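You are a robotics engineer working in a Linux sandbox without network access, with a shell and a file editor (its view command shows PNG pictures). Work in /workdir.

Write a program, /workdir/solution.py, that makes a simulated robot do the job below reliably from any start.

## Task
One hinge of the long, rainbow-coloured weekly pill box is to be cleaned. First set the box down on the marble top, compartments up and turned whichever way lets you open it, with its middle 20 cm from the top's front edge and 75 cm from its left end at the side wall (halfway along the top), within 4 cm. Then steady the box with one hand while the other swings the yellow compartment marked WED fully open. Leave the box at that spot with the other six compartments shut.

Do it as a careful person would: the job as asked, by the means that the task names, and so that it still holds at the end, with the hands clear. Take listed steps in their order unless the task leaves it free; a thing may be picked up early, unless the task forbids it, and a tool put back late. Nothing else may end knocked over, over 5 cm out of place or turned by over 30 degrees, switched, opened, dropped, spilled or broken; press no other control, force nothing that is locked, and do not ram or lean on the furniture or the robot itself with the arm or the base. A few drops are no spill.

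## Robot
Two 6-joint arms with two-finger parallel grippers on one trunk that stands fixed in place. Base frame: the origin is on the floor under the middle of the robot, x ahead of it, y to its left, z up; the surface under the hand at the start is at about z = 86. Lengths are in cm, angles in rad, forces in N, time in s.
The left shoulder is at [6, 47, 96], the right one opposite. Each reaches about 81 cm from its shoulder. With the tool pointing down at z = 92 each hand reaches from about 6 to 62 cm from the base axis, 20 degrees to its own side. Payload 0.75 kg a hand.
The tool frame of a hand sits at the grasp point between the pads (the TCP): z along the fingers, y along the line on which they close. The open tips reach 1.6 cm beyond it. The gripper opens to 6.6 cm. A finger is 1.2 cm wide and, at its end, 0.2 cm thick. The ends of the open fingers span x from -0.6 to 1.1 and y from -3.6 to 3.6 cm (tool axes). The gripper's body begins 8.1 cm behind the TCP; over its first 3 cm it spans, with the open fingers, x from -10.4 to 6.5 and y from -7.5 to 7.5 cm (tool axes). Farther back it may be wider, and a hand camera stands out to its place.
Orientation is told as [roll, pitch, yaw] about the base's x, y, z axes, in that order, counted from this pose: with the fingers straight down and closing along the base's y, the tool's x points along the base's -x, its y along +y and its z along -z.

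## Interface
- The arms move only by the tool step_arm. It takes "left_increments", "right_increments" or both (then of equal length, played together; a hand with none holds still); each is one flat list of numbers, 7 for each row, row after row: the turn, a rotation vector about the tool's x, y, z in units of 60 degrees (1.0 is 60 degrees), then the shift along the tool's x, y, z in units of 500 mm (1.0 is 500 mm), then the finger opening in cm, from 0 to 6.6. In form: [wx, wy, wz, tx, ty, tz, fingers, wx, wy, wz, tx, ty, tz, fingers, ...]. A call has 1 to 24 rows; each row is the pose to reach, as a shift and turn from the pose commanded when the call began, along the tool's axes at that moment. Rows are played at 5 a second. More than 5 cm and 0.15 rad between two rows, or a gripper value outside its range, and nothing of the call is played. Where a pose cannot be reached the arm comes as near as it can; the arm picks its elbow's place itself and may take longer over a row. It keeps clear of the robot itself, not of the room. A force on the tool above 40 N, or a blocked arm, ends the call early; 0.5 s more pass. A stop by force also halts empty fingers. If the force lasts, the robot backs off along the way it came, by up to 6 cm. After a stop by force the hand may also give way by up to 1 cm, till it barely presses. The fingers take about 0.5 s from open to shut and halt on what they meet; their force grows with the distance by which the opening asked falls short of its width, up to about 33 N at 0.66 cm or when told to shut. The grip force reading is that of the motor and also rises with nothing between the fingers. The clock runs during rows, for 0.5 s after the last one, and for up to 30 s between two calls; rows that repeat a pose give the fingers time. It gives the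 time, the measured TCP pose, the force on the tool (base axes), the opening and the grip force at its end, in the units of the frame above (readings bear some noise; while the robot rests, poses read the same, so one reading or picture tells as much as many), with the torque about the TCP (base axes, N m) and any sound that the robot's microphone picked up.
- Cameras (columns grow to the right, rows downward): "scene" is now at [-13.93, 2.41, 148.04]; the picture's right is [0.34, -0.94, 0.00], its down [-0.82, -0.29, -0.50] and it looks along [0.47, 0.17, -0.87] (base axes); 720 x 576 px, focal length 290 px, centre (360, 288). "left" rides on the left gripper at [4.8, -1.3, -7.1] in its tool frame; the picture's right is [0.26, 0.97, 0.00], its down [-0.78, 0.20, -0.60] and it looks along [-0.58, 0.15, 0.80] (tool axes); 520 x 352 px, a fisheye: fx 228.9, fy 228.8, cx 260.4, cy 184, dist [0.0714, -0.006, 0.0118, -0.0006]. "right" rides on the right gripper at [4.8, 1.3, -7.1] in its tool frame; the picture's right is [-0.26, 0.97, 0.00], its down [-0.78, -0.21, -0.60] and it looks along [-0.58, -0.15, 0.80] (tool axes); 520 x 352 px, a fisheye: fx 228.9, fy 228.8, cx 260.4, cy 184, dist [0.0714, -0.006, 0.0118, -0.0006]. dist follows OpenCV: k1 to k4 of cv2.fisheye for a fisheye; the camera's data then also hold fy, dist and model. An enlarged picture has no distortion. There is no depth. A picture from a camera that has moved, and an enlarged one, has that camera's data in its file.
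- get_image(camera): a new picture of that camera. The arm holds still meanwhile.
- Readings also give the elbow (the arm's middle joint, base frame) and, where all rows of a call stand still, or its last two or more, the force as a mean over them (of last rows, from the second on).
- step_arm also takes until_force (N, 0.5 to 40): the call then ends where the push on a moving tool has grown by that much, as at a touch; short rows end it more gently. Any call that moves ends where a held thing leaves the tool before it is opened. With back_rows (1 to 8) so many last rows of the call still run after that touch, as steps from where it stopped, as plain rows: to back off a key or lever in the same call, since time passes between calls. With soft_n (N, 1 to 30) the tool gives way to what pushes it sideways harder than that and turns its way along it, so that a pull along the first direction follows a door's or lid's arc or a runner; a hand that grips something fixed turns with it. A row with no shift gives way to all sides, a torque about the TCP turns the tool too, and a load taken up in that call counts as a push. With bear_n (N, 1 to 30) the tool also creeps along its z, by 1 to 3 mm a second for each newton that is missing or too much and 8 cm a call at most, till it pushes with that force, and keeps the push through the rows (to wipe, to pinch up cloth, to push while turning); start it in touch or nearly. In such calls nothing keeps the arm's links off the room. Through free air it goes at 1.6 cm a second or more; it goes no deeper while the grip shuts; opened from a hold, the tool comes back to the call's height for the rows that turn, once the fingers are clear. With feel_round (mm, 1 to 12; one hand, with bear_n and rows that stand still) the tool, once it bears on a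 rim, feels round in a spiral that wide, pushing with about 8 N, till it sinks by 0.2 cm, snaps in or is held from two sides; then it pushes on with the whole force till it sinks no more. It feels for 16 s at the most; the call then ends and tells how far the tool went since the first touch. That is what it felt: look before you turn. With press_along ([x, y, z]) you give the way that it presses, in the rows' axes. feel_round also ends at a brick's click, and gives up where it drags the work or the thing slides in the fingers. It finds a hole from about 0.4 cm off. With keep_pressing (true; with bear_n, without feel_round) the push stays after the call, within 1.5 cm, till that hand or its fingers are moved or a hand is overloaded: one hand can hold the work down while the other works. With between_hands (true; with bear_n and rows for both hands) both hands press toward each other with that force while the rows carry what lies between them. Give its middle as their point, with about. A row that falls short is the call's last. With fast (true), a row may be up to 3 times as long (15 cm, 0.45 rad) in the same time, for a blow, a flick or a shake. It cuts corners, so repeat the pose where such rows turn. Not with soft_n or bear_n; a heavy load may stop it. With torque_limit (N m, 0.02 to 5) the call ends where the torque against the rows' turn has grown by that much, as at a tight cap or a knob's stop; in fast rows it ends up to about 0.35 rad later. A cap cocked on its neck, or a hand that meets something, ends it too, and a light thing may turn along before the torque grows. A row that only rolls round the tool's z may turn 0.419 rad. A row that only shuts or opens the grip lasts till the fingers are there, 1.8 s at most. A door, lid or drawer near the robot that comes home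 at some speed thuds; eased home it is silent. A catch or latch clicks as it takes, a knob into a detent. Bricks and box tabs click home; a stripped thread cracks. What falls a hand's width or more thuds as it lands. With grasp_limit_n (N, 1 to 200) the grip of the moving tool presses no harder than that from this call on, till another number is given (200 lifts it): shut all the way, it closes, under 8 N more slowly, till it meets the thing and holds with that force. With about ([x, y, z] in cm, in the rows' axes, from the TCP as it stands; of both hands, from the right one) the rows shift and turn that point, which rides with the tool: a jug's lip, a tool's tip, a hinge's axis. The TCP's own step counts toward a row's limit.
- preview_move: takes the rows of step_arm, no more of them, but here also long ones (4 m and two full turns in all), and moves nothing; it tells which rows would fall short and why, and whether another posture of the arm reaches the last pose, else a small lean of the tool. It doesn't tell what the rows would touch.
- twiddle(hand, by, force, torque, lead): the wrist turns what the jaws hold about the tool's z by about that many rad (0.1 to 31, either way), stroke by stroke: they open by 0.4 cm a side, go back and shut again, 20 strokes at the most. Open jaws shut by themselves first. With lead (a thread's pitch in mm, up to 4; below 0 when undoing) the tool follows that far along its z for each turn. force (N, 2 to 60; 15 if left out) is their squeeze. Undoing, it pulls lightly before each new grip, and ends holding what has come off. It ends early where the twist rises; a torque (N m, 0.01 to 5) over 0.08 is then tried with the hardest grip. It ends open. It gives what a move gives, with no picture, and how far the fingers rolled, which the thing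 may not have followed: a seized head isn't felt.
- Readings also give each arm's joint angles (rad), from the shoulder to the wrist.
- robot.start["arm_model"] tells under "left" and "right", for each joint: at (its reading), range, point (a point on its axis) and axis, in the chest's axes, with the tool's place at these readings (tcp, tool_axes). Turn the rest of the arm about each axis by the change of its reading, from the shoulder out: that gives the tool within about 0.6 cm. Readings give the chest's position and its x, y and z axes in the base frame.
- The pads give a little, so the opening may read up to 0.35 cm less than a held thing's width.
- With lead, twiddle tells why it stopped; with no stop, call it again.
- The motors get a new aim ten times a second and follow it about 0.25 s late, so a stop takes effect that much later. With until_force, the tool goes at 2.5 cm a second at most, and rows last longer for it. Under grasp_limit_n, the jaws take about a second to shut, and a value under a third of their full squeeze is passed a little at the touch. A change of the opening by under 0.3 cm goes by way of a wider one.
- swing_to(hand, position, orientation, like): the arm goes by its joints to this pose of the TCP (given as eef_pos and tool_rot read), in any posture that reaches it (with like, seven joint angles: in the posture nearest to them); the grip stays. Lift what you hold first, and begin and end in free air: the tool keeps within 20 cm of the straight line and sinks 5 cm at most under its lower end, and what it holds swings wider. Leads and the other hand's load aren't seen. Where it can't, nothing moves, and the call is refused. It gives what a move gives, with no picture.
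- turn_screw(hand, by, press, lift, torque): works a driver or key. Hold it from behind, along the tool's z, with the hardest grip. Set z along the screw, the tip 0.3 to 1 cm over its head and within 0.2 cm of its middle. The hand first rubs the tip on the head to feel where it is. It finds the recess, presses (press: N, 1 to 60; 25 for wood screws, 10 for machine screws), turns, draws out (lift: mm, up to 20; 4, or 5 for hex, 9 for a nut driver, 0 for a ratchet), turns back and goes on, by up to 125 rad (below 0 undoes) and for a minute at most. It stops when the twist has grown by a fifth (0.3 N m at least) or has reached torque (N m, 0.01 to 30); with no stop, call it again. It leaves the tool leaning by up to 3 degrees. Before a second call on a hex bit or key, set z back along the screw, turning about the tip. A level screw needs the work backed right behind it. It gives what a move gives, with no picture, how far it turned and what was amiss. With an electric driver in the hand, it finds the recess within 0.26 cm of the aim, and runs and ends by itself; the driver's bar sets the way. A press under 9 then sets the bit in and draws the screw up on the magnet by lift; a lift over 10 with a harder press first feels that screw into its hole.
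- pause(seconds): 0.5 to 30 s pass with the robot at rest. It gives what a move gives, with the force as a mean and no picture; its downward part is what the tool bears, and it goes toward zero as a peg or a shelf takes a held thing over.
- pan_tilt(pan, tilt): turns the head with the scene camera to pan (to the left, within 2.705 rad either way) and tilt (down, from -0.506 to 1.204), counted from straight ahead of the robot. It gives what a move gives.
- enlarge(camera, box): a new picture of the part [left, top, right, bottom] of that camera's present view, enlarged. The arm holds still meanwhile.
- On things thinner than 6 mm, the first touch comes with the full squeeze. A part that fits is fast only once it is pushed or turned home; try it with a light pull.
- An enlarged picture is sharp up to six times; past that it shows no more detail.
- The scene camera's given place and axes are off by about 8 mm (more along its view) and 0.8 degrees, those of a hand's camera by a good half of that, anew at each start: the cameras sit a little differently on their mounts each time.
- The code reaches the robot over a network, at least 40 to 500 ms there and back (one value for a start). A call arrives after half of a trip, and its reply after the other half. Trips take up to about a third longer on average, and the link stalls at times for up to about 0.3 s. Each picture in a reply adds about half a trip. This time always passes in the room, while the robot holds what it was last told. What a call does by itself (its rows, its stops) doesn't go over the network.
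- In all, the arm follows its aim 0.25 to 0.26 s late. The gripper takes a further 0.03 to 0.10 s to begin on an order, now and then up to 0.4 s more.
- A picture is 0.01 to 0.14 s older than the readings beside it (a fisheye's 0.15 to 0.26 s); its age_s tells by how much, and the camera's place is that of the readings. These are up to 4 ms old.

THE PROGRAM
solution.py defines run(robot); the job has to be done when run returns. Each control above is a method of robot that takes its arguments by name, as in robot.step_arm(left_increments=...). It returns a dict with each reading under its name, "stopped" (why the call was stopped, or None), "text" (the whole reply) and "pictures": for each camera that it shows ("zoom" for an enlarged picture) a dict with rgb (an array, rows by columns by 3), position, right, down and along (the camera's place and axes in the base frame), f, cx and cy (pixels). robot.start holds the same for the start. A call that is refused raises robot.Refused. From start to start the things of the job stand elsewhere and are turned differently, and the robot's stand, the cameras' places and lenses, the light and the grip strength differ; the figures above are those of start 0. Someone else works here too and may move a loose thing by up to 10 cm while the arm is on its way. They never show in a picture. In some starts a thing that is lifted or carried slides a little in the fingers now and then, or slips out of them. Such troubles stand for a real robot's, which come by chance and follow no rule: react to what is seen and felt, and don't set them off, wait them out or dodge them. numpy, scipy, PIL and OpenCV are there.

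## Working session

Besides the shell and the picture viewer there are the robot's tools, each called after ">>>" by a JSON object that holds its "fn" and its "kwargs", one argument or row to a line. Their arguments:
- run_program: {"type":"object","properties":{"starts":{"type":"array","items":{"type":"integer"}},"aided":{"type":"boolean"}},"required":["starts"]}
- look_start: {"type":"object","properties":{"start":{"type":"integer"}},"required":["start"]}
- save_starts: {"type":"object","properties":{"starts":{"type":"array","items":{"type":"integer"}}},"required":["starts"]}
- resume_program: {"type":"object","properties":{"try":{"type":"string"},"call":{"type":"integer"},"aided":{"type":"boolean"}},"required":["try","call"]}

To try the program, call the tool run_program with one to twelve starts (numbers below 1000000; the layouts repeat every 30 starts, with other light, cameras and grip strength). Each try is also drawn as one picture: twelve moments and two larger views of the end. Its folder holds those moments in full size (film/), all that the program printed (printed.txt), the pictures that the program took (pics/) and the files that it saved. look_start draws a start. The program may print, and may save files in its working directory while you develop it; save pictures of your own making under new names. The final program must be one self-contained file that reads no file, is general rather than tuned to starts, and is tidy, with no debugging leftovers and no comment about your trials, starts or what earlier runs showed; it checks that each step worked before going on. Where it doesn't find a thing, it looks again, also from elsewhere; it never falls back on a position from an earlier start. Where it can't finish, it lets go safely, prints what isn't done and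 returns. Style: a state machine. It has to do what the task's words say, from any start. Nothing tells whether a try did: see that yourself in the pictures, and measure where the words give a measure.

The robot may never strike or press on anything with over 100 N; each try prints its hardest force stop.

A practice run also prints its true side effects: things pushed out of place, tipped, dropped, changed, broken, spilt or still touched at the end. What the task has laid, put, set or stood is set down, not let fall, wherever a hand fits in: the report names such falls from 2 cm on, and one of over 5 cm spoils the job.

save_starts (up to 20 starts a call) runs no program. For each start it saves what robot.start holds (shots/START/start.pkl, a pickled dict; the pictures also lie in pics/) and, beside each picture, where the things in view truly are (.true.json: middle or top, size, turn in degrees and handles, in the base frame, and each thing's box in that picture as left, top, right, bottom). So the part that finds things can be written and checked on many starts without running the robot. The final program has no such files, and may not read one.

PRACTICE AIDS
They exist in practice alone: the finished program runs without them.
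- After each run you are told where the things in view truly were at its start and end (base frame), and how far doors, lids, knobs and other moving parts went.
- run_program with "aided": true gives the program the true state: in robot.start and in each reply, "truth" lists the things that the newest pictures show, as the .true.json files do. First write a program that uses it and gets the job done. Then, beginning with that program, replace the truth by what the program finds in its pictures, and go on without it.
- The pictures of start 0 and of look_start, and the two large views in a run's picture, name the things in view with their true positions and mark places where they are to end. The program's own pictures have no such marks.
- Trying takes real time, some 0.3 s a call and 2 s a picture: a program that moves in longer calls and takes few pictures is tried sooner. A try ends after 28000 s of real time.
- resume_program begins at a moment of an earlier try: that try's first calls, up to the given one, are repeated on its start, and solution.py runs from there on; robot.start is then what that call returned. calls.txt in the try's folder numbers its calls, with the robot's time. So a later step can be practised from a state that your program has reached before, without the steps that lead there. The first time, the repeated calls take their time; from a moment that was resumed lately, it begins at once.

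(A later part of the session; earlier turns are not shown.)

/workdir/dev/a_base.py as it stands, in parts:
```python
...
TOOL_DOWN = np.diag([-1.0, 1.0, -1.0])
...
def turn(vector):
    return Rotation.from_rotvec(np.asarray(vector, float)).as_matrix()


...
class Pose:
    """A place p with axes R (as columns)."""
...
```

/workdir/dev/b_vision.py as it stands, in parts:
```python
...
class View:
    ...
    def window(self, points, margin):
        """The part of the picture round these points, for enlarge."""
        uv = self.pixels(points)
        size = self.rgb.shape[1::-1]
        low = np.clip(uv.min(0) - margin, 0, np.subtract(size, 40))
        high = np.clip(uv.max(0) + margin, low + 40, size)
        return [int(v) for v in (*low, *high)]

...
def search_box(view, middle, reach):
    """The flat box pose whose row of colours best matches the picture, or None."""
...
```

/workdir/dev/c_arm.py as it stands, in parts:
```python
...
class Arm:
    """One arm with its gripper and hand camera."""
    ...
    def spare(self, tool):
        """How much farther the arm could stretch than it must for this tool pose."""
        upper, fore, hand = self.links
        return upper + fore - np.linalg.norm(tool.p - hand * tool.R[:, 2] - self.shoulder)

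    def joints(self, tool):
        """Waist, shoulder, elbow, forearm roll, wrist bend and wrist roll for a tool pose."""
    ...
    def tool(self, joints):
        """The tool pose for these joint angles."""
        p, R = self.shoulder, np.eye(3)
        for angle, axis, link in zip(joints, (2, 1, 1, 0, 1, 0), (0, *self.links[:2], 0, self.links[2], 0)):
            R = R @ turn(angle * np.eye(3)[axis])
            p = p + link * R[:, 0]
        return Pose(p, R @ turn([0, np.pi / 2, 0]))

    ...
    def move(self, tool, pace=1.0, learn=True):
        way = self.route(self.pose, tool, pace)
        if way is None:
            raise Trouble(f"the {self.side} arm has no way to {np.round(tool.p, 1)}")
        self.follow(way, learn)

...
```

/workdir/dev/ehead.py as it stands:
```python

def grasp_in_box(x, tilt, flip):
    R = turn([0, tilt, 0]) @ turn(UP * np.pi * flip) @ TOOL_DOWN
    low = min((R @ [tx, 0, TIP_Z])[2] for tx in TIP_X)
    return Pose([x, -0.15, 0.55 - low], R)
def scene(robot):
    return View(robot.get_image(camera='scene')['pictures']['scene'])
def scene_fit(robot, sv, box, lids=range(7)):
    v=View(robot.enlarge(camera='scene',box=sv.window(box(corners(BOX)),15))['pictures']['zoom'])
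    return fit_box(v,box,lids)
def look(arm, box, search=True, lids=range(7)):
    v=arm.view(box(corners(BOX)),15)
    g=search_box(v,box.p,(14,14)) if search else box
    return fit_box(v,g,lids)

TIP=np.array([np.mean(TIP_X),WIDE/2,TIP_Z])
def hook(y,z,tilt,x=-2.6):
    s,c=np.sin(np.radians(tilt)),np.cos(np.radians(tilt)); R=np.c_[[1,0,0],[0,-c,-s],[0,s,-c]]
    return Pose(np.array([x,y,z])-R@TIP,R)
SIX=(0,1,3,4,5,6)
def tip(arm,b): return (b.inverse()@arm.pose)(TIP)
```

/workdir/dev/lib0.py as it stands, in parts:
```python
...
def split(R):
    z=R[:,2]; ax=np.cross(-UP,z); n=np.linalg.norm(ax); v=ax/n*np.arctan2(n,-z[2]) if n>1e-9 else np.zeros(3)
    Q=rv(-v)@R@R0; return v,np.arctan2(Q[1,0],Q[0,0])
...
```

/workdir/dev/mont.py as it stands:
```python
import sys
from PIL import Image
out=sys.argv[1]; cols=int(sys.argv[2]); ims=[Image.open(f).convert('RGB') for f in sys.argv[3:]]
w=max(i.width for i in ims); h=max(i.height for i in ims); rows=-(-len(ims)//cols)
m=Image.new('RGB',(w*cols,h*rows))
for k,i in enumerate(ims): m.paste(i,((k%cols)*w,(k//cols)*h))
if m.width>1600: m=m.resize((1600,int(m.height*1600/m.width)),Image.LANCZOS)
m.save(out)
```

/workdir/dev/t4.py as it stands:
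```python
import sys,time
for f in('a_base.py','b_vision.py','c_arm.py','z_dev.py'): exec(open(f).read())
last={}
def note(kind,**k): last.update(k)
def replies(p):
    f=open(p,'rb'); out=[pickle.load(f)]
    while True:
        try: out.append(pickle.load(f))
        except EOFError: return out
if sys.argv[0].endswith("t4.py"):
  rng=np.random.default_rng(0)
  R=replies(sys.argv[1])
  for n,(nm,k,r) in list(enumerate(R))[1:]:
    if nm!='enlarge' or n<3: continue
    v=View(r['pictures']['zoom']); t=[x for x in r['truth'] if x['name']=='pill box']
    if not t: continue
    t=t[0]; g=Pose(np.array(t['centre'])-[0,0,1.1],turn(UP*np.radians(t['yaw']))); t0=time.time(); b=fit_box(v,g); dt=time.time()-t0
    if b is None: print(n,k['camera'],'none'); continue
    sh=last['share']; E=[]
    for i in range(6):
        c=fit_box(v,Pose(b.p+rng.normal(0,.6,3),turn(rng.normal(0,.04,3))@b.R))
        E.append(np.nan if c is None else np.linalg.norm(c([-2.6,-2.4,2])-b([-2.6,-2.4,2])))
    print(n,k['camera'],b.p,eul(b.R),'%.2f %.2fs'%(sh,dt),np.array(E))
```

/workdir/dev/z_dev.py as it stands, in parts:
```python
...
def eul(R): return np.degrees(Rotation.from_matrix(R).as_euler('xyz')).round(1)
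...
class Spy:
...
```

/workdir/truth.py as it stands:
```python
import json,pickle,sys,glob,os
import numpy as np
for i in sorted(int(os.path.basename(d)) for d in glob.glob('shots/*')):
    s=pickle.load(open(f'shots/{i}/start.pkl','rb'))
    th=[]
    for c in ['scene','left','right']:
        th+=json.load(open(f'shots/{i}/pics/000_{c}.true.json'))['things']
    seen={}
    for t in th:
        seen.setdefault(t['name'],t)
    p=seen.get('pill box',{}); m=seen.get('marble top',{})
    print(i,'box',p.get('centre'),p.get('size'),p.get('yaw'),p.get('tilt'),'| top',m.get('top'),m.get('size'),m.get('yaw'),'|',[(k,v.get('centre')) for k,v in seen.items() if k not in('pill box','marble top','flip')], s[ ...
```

```bash
cd /workdir && python3 truth.py; python3 dev/mont.py /tmp/m1.png 3 shots/{0,1,2,3,4,5}/pics/000_scene.png; python3 dev/mont.py /tmp/m2.png 3 shots/{6,7,8,9,10,11}/pics/000_scene.png; python3 dev/mont.py /tmp/m3.png 3 shots/{12,13,14,15,16,17,18,19}/pics/000_scene.png; ls runs/007_start14 runs/007_start14/pics | head -80
```

```text
0 box [42.4, 8.2, 87.1] [18.4, 4.2, 2.2] 140.0 0 | top [63.5, -10.0, 86.0] [146.0, 68.0] -90.0 | [('sponge', [62.0, -32.0, 87.6]), ('squeegee', [67.0, 10.0, 87.2])] [0.342, 1.049] [-13.9   2.4 148. ] [31.98, 15.23, 106.05] [34.32, -8.62, 103.21] [-0.0, -0.01, 96.0]
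1 box [45.8, 7.3, 87.1] [18.4, 4.2, 2.2] 110.0 0 | top [63.5, -5.0, 86.0] [146.0, 68.0] -90.0 | [('squeegee', [67.0, 15.0, 87.2]), ('sponge', [62.0, -27.0, 87.6])] [-0.178, 0.901] [-12.6  -1.4 149.2] [32.03, 15.2, 105.72] [28.12, -7.0, 108.17] [0.01, 0.0, 96.0]
2 box [43.7, 5.4, 87.1] [18.4, 4.2, 2.2] -94.0 0 | top [63.5, -10.0, 86.0] [146.0, 68.0] -90.0 | [('squeegee', [67.0, 10.0, 87.2]), ('top left drawer', [52.6, 42.5, 69.3])] [0.394, 0.956] [-13.5   3.  148.7] [35.98, 21.38, 103.36] [28.16, -6.99, 108.04] [0.01, -0.01, 96.0]
3 box [38.5, 7.8, 87.1] [18.4, 4.2, 2.2] -171.0 0 | top [58.5, -5.0, 86.0] [146.0, 68.0] -90.0 | [('squeegee', [62.0, 15.0, 87.2]), ('sponge', [57.0, -27.0, 87.6]), ('top left drawer', [47.6, 47.5, 69.3])] [0.454, 0.918] [-13.4   3.5 149. ] [36.13, 21.12, 103.4] [27.03, -10.48, 108.93] [0.0, -0.01, 95.99]
4 box [40.4, 6.5, 87.1] [18.4, 4.2, 2.2] 142.0 0 | top [58.5, -10.0, 86.0] [146.0, 68.0] -90.0 | [('sponge', [57.0, -32.0, 87.6]), ('squeegee', [62.0, 10.0, 87.2]), ('toothbrush', [74.5, -11.0, 86.8])] [0.45, 1.065] [-14.4   3.1 147.9] [26.29, 12.26, 107.69] [34.21, -9.26, 103.18] [0.0, 0.02, 96.01]
5 box [38.7, 7.7, 87.1] [18.4, 4.2, 2.2] 104.0 0 | top [58.5, -5.0, 86.0] [146.0, 68.0] -90.0 | [('sponge', [57.0, -27.0, 87.6]), ('plastic cup', [59.0, -40.0, 91.0]), ('bud vase', [73.0, -25.0, 93.5]), ('squeegee', [62.0, 15.0, 87.2])] [0.396, 0.963] [-13.5   3.  148.7] [26.81, 11.11, 110.2] [32.77, -13.38, 103.26] [0.01, 0.0, 95.98]
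6 box [43.2, 8.4, 87.1] [18.4, 4.2, 2.2] 121.0 0 | top [63.5, -10.0, 86.0] [146.0, 68.0] -90.0 | [] [0.291, 0.663] [-11.6   2.7 151.3] [29.99, 18.91, 108.44] [27.69, -8.51, 107.32] [-0.01, 0.01, 96.0]
7 box [37.5, 8.6, 87.1] [18.4, 4.2, 2.2] -50.0 0 | top [58.5, -10.0, 86.0] [146.0, 68.0] -90.0 | [('squeegee', [62.0, 10.0, 87.2]), ('sponge', [57.0, -32.0, 87.6]), ('top left drawer', [47.6, 42.5, 69.3]), ('microfibre cloth', [66.1, 45.9, 86.3]), ('toothbrush', [74.5, -11.0, 86.8]), ('plastic cup', [59.0, -45.0, 91.0])] [0.538, 1.072] [-14.7   3.6 147.9] [36.74, 20.01, 103.32] [33.81, -10.41, 103.19] [0.0, -0.0, 95.99]
8 box [44.5, 7.8, 87.1] [18.4, 4.2, 2.2] 56.0 0 | top [63.5, -10.0, 86.0] [146.0, 68.0] -90.0 | [('sponge', [62.0, -32.0, 87.6]), ('squeegee', [67.0, 10.0, 87.2])] [0.278, 0.909] [-12.9   2.2 149.1] [30.42, 18.18, 111.78] [33.86, -10.27, 103.28] [-0.01, 0.01, 96.02]
9 box [38.8, 6.0, 87.1] [18.4, 4.2, 2.2] 79.0 0 | top [58.5, -10.0, 86.0] [146.0, 68.0] -90.0 | [('sponge', [57.0, -32.0, 87.6]), ('squeegee', [62.0, 10.0, 87.2]), ('toothbrush', [74.5, -11.0, 86.8]), ('plastic cup', [59.0, -45.0, 91.0])] [0.417, 0.689] [-12.2   3.8 151. ] [32.99, 12.85, 103.29] [33.88, -10.19, 103.21] [-0.01, 0.01, 96.0]
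10 box [38.4, 1.4, 87.1] [18.4, 4.2, 2.2] -135.0 0 | top [58.5, -10.0, 86.0] [146.0, 68.0] -90.0 | [('sponge', [57.0, -32.0, 87.6]), ('squeegee', [62.0, 10.0, 87.2]), ('plastic cup', [59.0, -45.0, 91.0])] [0.365, 0.946] [-13.3   2.8 148.8] [31.91, 15.5, 103.31] [31.51, -16.21, 103.33] [-0.0, -0.01, 96.0]
11 box [39.2, 0.2, 87.1] [18.4, 4.2, 2.2] -44.0 0 | top [58.5, -10.0, 86.0] [146.0, 68.0] -90.0 | [('sponge', [57.0, -32.0, 87.6]), ('squeegee', [62.0, 10.0, 87.2]), ('plastic cup', [59.0, -45.0, 91.0])] [0.337, 0.724] [-12.    3.  150.7] [33.34, 11.96, 103.2] [32.72, -13.52, 103.23] [-0.01, 0.0, 95.99]
12 box [38.6, 5.6, 87.1] [18.4, 4.2, 2.2] -151.0 0 | top [58.5, -10.0, 86.0] [146.0, 68.0] -90.0 | [('sponge', [57.0, -32.0, 87.6]), ('squeegee', [62.0, 10.0, 87.2]), ('plastic cup', [59.0, -45.0, 91.0]), ('toothbrush', [74.5, -11.0, 86.8])] [0.335, 0.764] [-12.2   3.  150.4] [26.51, 11.84, 109.26] [33.56, -11.13, 103.27] [0.01, -0.01, 96.0]
13 box [40.4, 2.3, 87.1] [18.4, 4.2, 2.2] -12.0 0 | top [58.5, -10.0, 86.0] [146.0, 68.0] -90.0 | [('sponge', [57.0, -32.0, 87.6]), ('squeegee', [62.0, 10.0, 87.2]), ('plastic cup', [59.0, -45.0, 91.0]), ('toothbrush', [74.5, -11.0, 86.8])] [0.374, 0.752] [-12.3   3.3 150.5] [27.28, 10.04, 107.32] [32.96, -12.91, 103.31] [-0.0, -0.02, 96.0]
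14 box [43.9, 3.4, 87.1] [18.4, 4.2, 2.2] -118.0 0 | top [63.5, -10.0, 86.0] [146.0, 68.0] -90.0 | [] [0.197, 0.908] [-12.7   1.6 149.1] [27.22, 10.03, 105.87] [27.16, -10.29, 107.68] [-0.01, -0.0, 96.01]
15 box [37.9, 0.5, 87.1] [18.4, 4.2, 2.2] 9.0 0 | top [58.5, -10.0, 86.0] [146.0, 68.0] -90.0 | [('sponge', [57.0, -32.0, 87.6]), ('squeegee', [62.0, 10.0, 87.2]), ('plastic cup', [59.0, -45.0, 91.0])] [0.396, 1.122] [-14.6   2.6 147.5] [33.91, 10.28, 103.18] [32.12, -14.96, 103.41] [-0.01, -0.0, 96.0]
16 box [37.7, 8.8, 87.1] [18.4, 4.2, 2.2] -124.0 0 | top [58.5, -10.0, 86.0] [146.0, 68.0] -90.0 | [('sponge', [57.0, -32.0, 87.6]), ('squeegee', [62.0, 10.0, 87.2]), ('toothbrush', [74.5, -11.0, 86.8])] [0.419, 0.995] [-13.8   3.1 148.4] [30.87, 17.33, 107.89] [34.62, -7.36, 103.13] [0.01, -0.01, 95.99]
17 box [37.4, 7.4, 87.1] [18.4, 4.2, 2.2] 164.0 0 | top [58.5, -10.0, 86.0] [146.0, 68.0] -90.0 | [('sponge', [57.0, -32.0, 87.6]), ('squeegee', [62.0, 10.0, 87.2]), ('toothbrush', [74.5, -11.0, 86.8])] [0.408, 0.766] [-12.5   3.6 150.3] [25.96, 12.99, 110.41] [34.37, -8.44, 103.22] [0.0, 0.01, 96.01]
18 box [38.6, 8.5, 87.1] [18.4, 4.2, 2.2] -150.0 0 | top [58.5, -10.0, 86.0] [146.0, 68.0] -90.0 | [('squeegee', [62.0, 10.0, 87.2]), ('sponge', [57.0, -32.0, 87.6]), ('toothbrush', [74.5, -11.0, 86.8])] [0.349, 0.948] [-13.3   2.7 148.8] [31.88, 15.3, 103.32] [34.85, -6.25, 103.18] [0.0, 0.0, 95.98]
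19 box [42.7, 6.1, 87.1] [18.4, 4.2, 2.2] -25.0 0 | top [63.5, -10.0, 86.0] [146.0, 68.0] -90.0 | [('squeegee', [67.0, 10.0, 87.2]), ('top left drawer', [52.6, 42.5, 69.3])] [0.391, 0.846] [-12.8   3.2 149.6] [36.55, 20.29, 103.34] [28.05, -7.29, 106.86] [-0.02, -0.0, 96.01]
runs/007_start14:
calls.txt
film
film.png
fit_005.jpg
fit_008.jpg
fit_012.jpg
fit_017.jpg
fit_019.jpg
fit_021.jpg
fit_025.jpg
fit_028.jpg
fit_030.jpg
fit_032.jpg
fit_034.jpg
fit_039.jpg
fit_042.jpg
fit_045.jpg
fit_047.jpg
fit_050.jpg
pics
printed.txt
replies.pkl
solution.py

runs/007_start14/pics:
000_left.json
000_left.png
000_right.json
000_right.png
000_scene.json
000_scene.png
001_zoom.json
001_zoom.png
002_zoom.json
002_zoom.png
004_scene.json
004_scene.png
005_zoom.json
005_zoom.png
009_zoom.json
009_zoom.png
014_zoom.json
014_zoom.png
020_zoom.json
020_zoom.png
023_zoom.json
023_zoom.png
025_zoom.json
025_zoom.png
030_zoom.json
030_zoom.png
034_zoom.json
034_zoom.png
037_zoom.json
037_zoom.png
039_zoom.json
039_zoom.png
041_zoom.json
041_zoom.png
047_zoom.json
047_zoom.png
050_zoom.json
050_zoom.png
051_zoom.json
051_zoom.png
052_scene.json
052_scene.png
054_zoom.json
054_zoom.png
057_zoom.json
057_zoom.png
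060_zoom.json
060_zoom.png
```

View /tmp/m1.png

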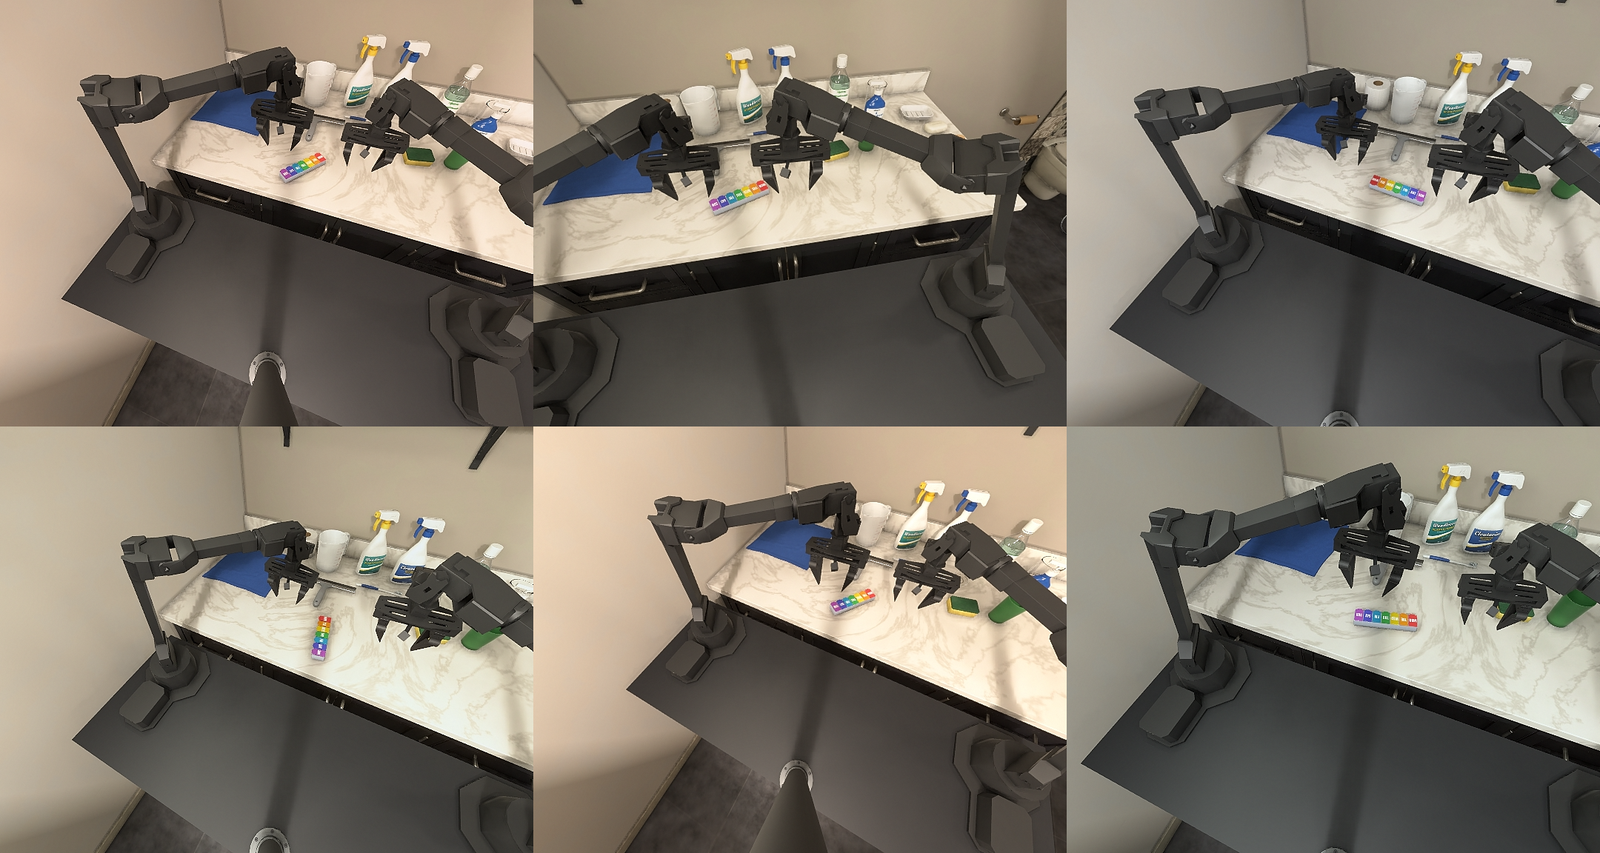

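View /workdir/runs/007_start14/pics/004_scene.png

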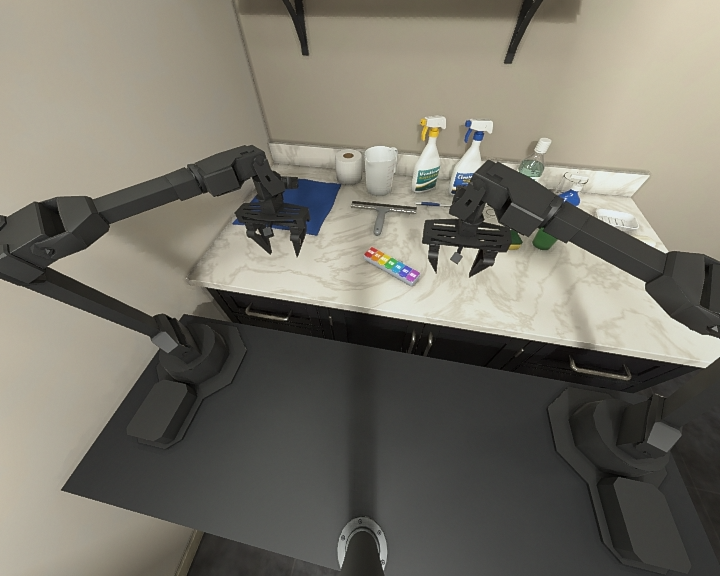

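```bash
cd /workdir/dev && cat > t6.py <<'EOF'
exec(open('t4.py').read().split('if sys.argv')[0]); exec(open('ehead.py').read())
class R: start=pickle.load(open('../shots/0/start.pkl','rb'))
L,A=Arm(R,'left'),Arm(R,'right')
for a,p in((L,[32,15,95]),(A,[35,-10,95])):
    t=Pose(p,turn([.2,-.3,.5])@TOOL_DOWN); u=a.tool(a.joints(t)); print(a.spare(t),u.p,eul(u.R@t.R.T))
print(L.joints(L.pose),R.start['left_joint angles']); print(A.joints(A.pose),R.start['right_joint angles'])
m=R.start['arm_model']['left']; print(m)
print(R.start.keys())
EOF
python3 t6.py; cat ../runs/007_start14/printed.txt | cut -c1-220 | head -70; cat ../runs/007_start14/calls.txt | cut -c1-150| head -70
```

```text
14.192725349874301 [32. 15. 95.] [0. 0. 0.]
16.782674196476655 [ 35. -10.  95.] [ 0. -0.  0.]
[-0.88 -1.19  1.14 -0.    1.64 -0.88] [0.885, 0.183, 0.0, 1.333, 0.0, 1.639, 0.883]
[ 0.93 -0.94  0.85  0.    1.67  0.93] [0.935, 0.436, 0.0, 1.051, 0.0, 1.669, 0.932]
{'at': [0.88506, 0.18378, 0.0, 1.33273, 0.00017, 1.63904, 0.88383], 'range': [[-3.05433, 3.05433], [-1.81514, 1.22173], [0.0, 0.0], [0.03491, 3.10669], [-3.05433, 3.05433], [-1.8326, 2.19911], [-3.05433, 3.05433]], 'point': [[6.0, 47.0, -4.8], [6.0, 47.0, 0.0], [6.0, 47.0, 0.0], [13.18, 38.22, 28.41], [25.83, 22.77, 29.49], [32.15, 15.04, 30.03], [32.06, 15.15, 19.56]], 'axis': [[0.0, 0.0, -1.0], [0.774, 0.6332, 0.0], [0.0, 0.0, 0.0], [0.774, 0.6332, 0.0], [-0.6323, 0.7728, -0.0542], [0.774, 0.6332, -0.0001], [0.0089, -0.0108, 0.9999]], 'slides': [False, False, False, False, False, False, False], 'tcp': [31.98, 15.25, 10.06], 'tool_axes': [[-1.0, 0.0004, 0.0081], [0.0005, 0.9999, 0.0107], [-0.0081, 0.0108, -0.9999]]}
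dict_keys(['stopped', 'text', 'time', 'left_eef_pos', 'left_tool_rot', 'left_force', 'left_ft_torque', 'left_gripper_width', 'left_finger_force', 'left_joint angles', 'left_elbow', 'right_eef_pos', 'right_tool_rot', 'right_force', 'right_ft_torque', 'right_gripper_width', 'right_finger_force', 'right_joint angles', 'right_elbow', 'chest position', 'chest axes', 'head pan, tilt', 'pictures', 'arm_model'])
  [1] fingers {'shift': array([-0.02, -0.11,  0.03]), 'share': np.float64(1.0)}
  [2] fingers {'shift': array([-0.35,  0.07, -0.55]), 'share': np.float64(0.93)}
  [3] left t=3.4 p [ 28.09  27.76 105.67] err [ 0.09 -0.24 -0.33] dq [-3 17 -5 -1  2 -7] mv [0 0 0 0 0 0] F [9.5, -11.7, 6.7] w 6.6 0.1 sp 18.7 b 1.55  
  [5] fit [44.81  3.32 86.41] [   0.7   -0.1 -117.4] share 0.95 [0, 1, 2, 3, 4, 5, 6] truth ([43.9, 3.4, 87.1], -118.0, 0) []
(np.float64(1.5469684484156618), <<run_path>.Pose object at 0x7f2c98321550>, 0, np.float64(0.4886921905584123), 1)
  [6] right t=8.8 p [ 44.53   3.5  100.71] err [-0.14  0.12  0.31] dq [  3   8 -26  -1  22   7] mv [0 0 0 0 0 0] F [-20.0, -22.6, -8.1] w 6.59 0.1 sp 1.8 b 1.24  
  [7] right t=10.4 p [44.58  3.63 93.75] err [-0.09  0.25 -0.65] dq [  3  21 -22   0  14   5] mv [   0   -8  215   11 -206  -25] F [10.1, 15.1, 3.6] w 6.59 0.0 sp 3.7 b 1.03  
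  [8] fit [44.    3.59 86.59] [  -1.4    1.3 -116.6] share 0.91 [0, 1, 2, 3, 4, 5] truth ([43.9, 3.4, 87.1], -118.0, 0) []
  [9] right t=13.2 p [43.7   3.4  91.06] err [-0.15  0.04 -2.08] dq [ 3 37 -7 -5  5  9] mv [   0  -38  124   49 -112  -40] F [17.8, 23.2, -0.8] w 6.59 0.0 sp 5.3 b 0.91  
  [10] right t=14.6 p [43.77  3.49 92.1 ] err [-0.28 -0.05 -2.46] dq [ 3 38  1 -2  5  9] mv [ -2 -13 -18   4   9  -4] F [3.0, 4.1, -6.4] w 6.59 0.1 sp 5.2 b 0.92  
  [11] right t=15.8 p [43.82  3.5  92.31] err [-0.35 -0.13 -2.64] dq [ 2 37  6  3  6 -1] mv [ 0 -3 -5 -4 -2  0] F [2.9, 4.8, -6.5] w 6.59 0.0 sp 5.2 b 0.91  
  [12] fit [44.11  3.56 86.62] [  -1.3    1.5 -116.9] share 0.86 [0, 1, 2, 3, 4, 5, 6] truth ([43.9, 3.4, 87.1], -118.0, 0) []
  [13] right t=18.6 p [44.15  3.77 91.14] err [-0.05  0.08 -0.51] dq [ -1  14 -11   9  10  -6] mv [   3   23   73    3 -102   -3] F [9.0, 12.2, 2.5] w 6.59 0.0 sp 5.9 b 0.82  
  [14] right t=20.0 p [44.04  3.62 90.26] err [0.   0.15 0.72] dq [ -1  -9  -4  12   3 -10] mv [ 1 31  4 -5  0  3] F [1.5, 3.9, 5.1] w 6.59 0.1 sp 6.0 b 0.81  
  [15] right t=21.4 p [44.01  3.32 88.81] err [ 0.02 -0.08  0.51] dq [ -2 -12   8   4  -3  -2] mv [ 0 24 -9 -3  8  3] F [-10.7, -12.3, -0.6] w 6.59 0.0 sp 6.1 b 0.81  
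  [16] right t=22.7 p [43.94  3.46 88.8 ] err [-0.03 -0.17  0.29] dq [-2 -9  8  5  2 -3] mv [  0   3 -10   8   5  -7] F [-15.7, -18.1, -1.1] w 6.59 0.0 sp 5.9 b 0.82  
  [17] fit [44.15  3.46 86.58] [  -1.2    1.4 -117. ] share 0.92 [0, 1, 2, 3, 4, 5] truth ([43.9, 3.4, 87.1], -118.0, 0) []
tool in box [-0.03 -0.11  2.21] [ 0.   -0.15  2.4 ]
  [18] right t=26.2 p [44.03  3.61 88.81] err [ 0.06 -0.02  0.3 ] dq [-2 -4 -1  4  2 -1] mv [0 0 0 0 0 0] F [-9.9, -12.2, 0.3] w 4.38 12.7 sp 5.8 b 0.82  
  [19] fit [44.21  3.48 86.58] [  -1.2    1.4 -117.1] share 0.89 [0, 1, 2, 3, 4, 5] truth ([44.0, 3.4, 87.1], -118.0, 0) []
tool in box [-0.12 -0.13  2.21] [-0.1 -0.   0.2]
  [20] right t=29.5 p [43.88  3.38 91.77] err [-0.09 -0.25 -2.74] dq [-2 41  4  3  3 -1] mv [   0  -48 -115  -20  162   33] F [-0.7, -1.8, -9.8] w 4.38 12.5 sp 4.5 b 0.98  
  [21] fit [43.98  3.2  89.54] [  -1.9   -1.1 -117.1] share 0.89 [0, 1, 2, 3, 4, 5] truth ([43.8, 3.2, 90.1], -118.0, 3) []
tool in box [-0.13 -0.12  2.22] [-0.  -0.4  0.3]
  [22] right t=33.3 p [47.45 -9.62 91.94] err [-0.09  0.2  -1.86] dq [ 1 38 -6 10 -1 -5] mv [-236 -234  417  133  -88 -297] F [16.9, 15.6, -1.6] w 4.38 12.0 sp 10.2 b 0.89  
  [23] right t=34.9 p [47.46 -9.59 90.52] err [-0.08  0.23  0.22] dq [ 1 -2 -2 12  0 -7] mv [  0  40  57  24 -92 -37] F [4.5, 5.2, 4.7] w 4.38 12.4 sp 11.3 b 0.80  
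  [24] right t=36.1 p [47.45 -9.73 90.39] err [-0.17  0.33  0.31] dq [ 2 -3 -3 16  3 -7] mv [ -1   2   2 -12   0   7] F [-5.7, -3.8, 0.9] w 4.38 12.6 sp 11.3 b 0.80  
  [25] fit [47.58 -9.94 88.15] [  -2.1   -0.9 -118. ] share 0.89 [0, 1, 2, 3, 4, 5] truth ([47.3, -9.9, 88.8], -118.0, 3) []
tool in box [-0.12 -0.12  2.22] [-0.  -0.4  0.3]
  [26] right t=39.7 p [47.68 -9.75 88.86] err [0.06 0.31 0.75] dq [  2  -8 -10   7   7  -3] mv [  0  27  25  16 -49 -22] F [1.9, 0.9, 6.4] w 4.35 16.3 sp 11.6 b 0.76  
  [27] right t=42.2 p [47.72 -9.69 88.84] err [0.1  0.37 0.73] dq [ 2 -8 -7  9 -1 -6] mv [0 0 0 0 0 0] F [7.1, 5.2, 1.9] w 6.6 0.0 sp 11.7 b 0.75  
  [28] fit [47.86 -9.89 86.53] [  -0.8    1.7 -118.6] share 0.91 [0, 1, 2, 3, 4, 5] truth ([47.5, -9.9, 87.1], -119.0, 0) []
  [29] right t=45.3 p [ 47.42 -10.02  93.97] err [-0.2   0.04 -2.14] dq [  0  35   7  12  -3 -10] mv [   0  -89 -131  -53  212   81] F [-1.5, 0.8, -8.9] w 6.6 0.0 sp 9.7 b 0.96  
  [30] fit [47.78 -9.69 86.51] [  -0.9    1.8 -118.2] share 0.91 [0, 1, 2, 3, 4, 5, 6] truth ([47.5, -9.9, 87.1], -119.0, 0) []
[[ 0.79 -0.   -0.62]
 [-0.   -1.    0.  ]
 [-0.62  0.   -0.79]]
  [31] right t=47.7 p [ 45.27 -14.08  93.53] err [ 0.08  0.2  -1.18] dq [ -1  31 -10  11   7  -4] mv [ -82 -211  470  387 -395 -431] F [14.9, 10.4, -2.3] w 6.6 0.0 sp 18.3 b 0.57  
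  [32] fit [ 48.05 -10.05  86.67] [  -0.1    1.5 -119.1] share 0.88 [0, 1, 2, 3, 4, 5, 6] truth ([47.5, -9.9, 87.1], -119.0, 0) []
  [33] right t=50.2 p [ 45.39 -14.7   92.51] err [ 0.21  0.02 -1.1 ] dq [ -7  31 -14   9  15  -5] mv [  5  -2  50  23 -77 -39] F [14.6, 8.5, -2.3] w 6.6 0.1 sp 19.3 b 0.51  
  [34] fit [ 48.07 -10.11  86.65] [  -0.1    1.4 -119.2] share 0.87 [0, 1, 2, 3, 4, 5, 6] truth ([47.5, -9.9, 87.1], -119.0, 0) []
  [35] right t=52.9 p [ 45.32 -14.61  90.77] err [0.27 0.01 0.74] dq [ -8  -9  -9  13  15 -10] mv [   5   63   46  145  -84 -157] F [3.2, 0.5, 6.3] w 6.6 0.0 sp 20.5 b 0.42  
  [36] right t=54.3 p [ 45.12 -14.69  88.6 ] err [ 0.01 -0.05  0.46] dq [ -6 -10   3  23   8 -20] mv [ -1  45 -12  -5   2   3] F [-5.1, -3.9, 5.0] w 6.6 0.0 sp 20.5 b 0.42  
  [37] right t=55.6 p [ 45.16 -14.7   88.62] err [-0.22 -0.12  0.19] dq [ -3 -10  11  20   3 -19] mv [ -2   0 -11 -10   7  10] F [-13.3, -7.8, 2.4] w 6.6 0.0 sp 20.4 b 0.42  
  [38] right t=56.8 p [ 45.44 -14.43  88.91] err [-0.16  0.08  0.21] dq [  0  -6   5  19   3 -12] mv [-3  0 -8  3  5  0] F [-13.1, -6.8, 1.7] w 6.6 0.1 sp 20.1 b 0.42  
  [39] fit [48.49 -9.98 86.54] [   0.7   -0.1 -118.5] share 0.87 [0, 1, 2, 3, 4, 5] truth ([47.5, -9.9, 87.1], -119.0, 0) []
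  [40] right t=60.1 p [ 45.47 -14.39  88.97] err [-0.13  0.12  0.27] dq [ 1 -6  1 12  5 -8] mv [0 0 0 0 0 0] F [-9.6, -5.6, 3.3] w 4.36 22.8 sp 20.0 b 0.43  
  [42] fit [48.57 -9.98 86.48] [   0.8   -0.1 -118.6] share 0.86 [0, 1, 2, 3, 4, 5] truth ([47.5, -9.9, 87.1], -119.0, 0) []
  [44] left t=66.5 p [44.2  -4.61 96.9 ] err [-0.03  0.32  0.28] dq [  3 -12   8 -12   5   9] mv [ -359   831  -568   817  -914 -1952] F [-8.9, 19.3, 0.7] w 6.6 0.1 sp 8.3 b 0.64  
  [45] fit [ 46.73 -11.87  86.76] [   2.6    1.9 -121. ] share 0.92 [0, 1, 2, 3, 4] truth ([47.6, -9.9, 87.1], -119.0, 0) []
tip [-4.76 -6.33  6.64]
  [46] left t=69.3 p [44.6  -7.55 93.28] err [-0.05  0.22  0.24] dq [  0  -8   3 -15  10  12] mv [-17 121 -65 140 -68 -88] F [-8.3, 17.2, 3.0] w 6.6 0.0 sp 7.3 b 0.58  
  [47] fit [ 46.31 -11.98  86.72] [   2.2    1.3 -121.7] share 0.87 [0, 1, 2, 3, 4, 5] truth ([47.6, -9.9, 87.1], -119.0, 0) []
tip [-2.7  -4.17  3.03]
  [48] left t=72.0 p [44.94 -8.11 91.61] err [-0.35  0.09  0.28] dq [ -7 -11  10   4  11  -8] mv [ 13  43 -26 -10 -31   6] F [-10.5, 17.9, 2.9] w 6.6 0.1 sp 7.0 b 0.55  
  [49] left t=73.3 p [45.4  -8.06 91.58] err [-0.22  0.05  0.27] dq [ -4  -7   1 -12  11   9] mv [  7   3  -8 -19  -4  21] F [-8.8, 17.2, 3.8] w 6.6 0.0 sp 6.8 b 0.54  
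  [50] fit [ 45.69 -11.95  87.09] [   0.5   -1.2 -123.2] share 0.46 [0, 1, 2, 3, 4, 5] truth ([47.6, -9.9, 87.1], -119.0, 0) []
Traceback (most recent call last):
  File "solution.py", line 522, in run
    L.advance(b@hook(-3.5,1.3,52)); L.settle(b@hook(-3.5,1.3,52)); b=look(L,b,False); print('tip',tip(L,b))
                                                                                                  ~~~^^^^^
  File "solution.py", line 483, in tip
    def tip(arm,b): return (b.inverse()@arm.pose)(TIP)
                            ^^^^^^^^^
AttributeError: 'NoneType' object has no attribute 'inverse'
1 0.2 s enlarge
2 0.9 s enlarge
3 3.4 s step_arm
4 3.7 s get_image
5 4.3 s enlarge
6 8.8 s step_arm
7 10.4 s step_arm
8 10.7 s enlarge
9 13.2 s step_arm
10 14.6 s step_arm
11 15.8 s step_arm
12 16.1 s enlarge
13 18.6 s step_arm
14 20.0 s step_arm
15 21.4 s step_arm
16 22.7 s step_arm
17 23.0 s enlarge
18 26.2 s step_arm
19 26.6 s enlarge
20 29.5 s step_arm
21 29.8 s enlarge
22 33.3 s step_arm
23 34.9 s step_arm
24 36.1 s step_arm
25 36.4 s enlarge
26 39.7 s step_arm
27 42.2 s step_arm
28 42.5 s enlarge
29 45.3 s step_arm
30 45.6 s enlarge
31 47.7 s step_arm
32 48.0 s enlarge
33 50.2 s step_arm
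34 50.5 s enlarge
35 52.9 s step_arm
36 54.3 s step_arm
37 55.6 s step_arm
38 56.8 s step_arm
39 57.1 s enlarge
40 60.1 s step_arm
41 60.4 s enlarge
42 60.9 s enlarge
43 62.1 s get_image
44 66.5 s step_arm
45 66.8 s enlarge
46 69.3 s step_arm
47 69.6 s enlarge
48 72.0 s step_arm
49 73.3 s step_arm
50 73.6 s enlarge
```

```bash
cd /workdir/dev && cat > e6.py <<'EOF'
def run(robot):
    robot=Spy(robot); L,Rr=Arm(robot,'left'),Arm(robot,'right')
    L.move(Pose([27,27,106],TOOL_DOWN)); Rr.move(Pose([27,-27,106],TOOL_DOWN))
    robot.pan_tilt(pan=-0.1,tilt=0.8)
    sv=scene(robot); print(sv.f)
    for y in (67,-82):
        robot.enlarge(camera='scene',box=sv.window([[20,y-12,86],[20,y+12,86],[70,y-12,86],[70,y+12,86]],5))
    box=search_box(sv,(45,0),(35,50)); box=scene_fit(robot,sv,box)
EOF
cat a_base.py b_vision.py c_arm.py z_dev.py ehead.py e6.py > ../solution.py
```

```text
(no output)
```

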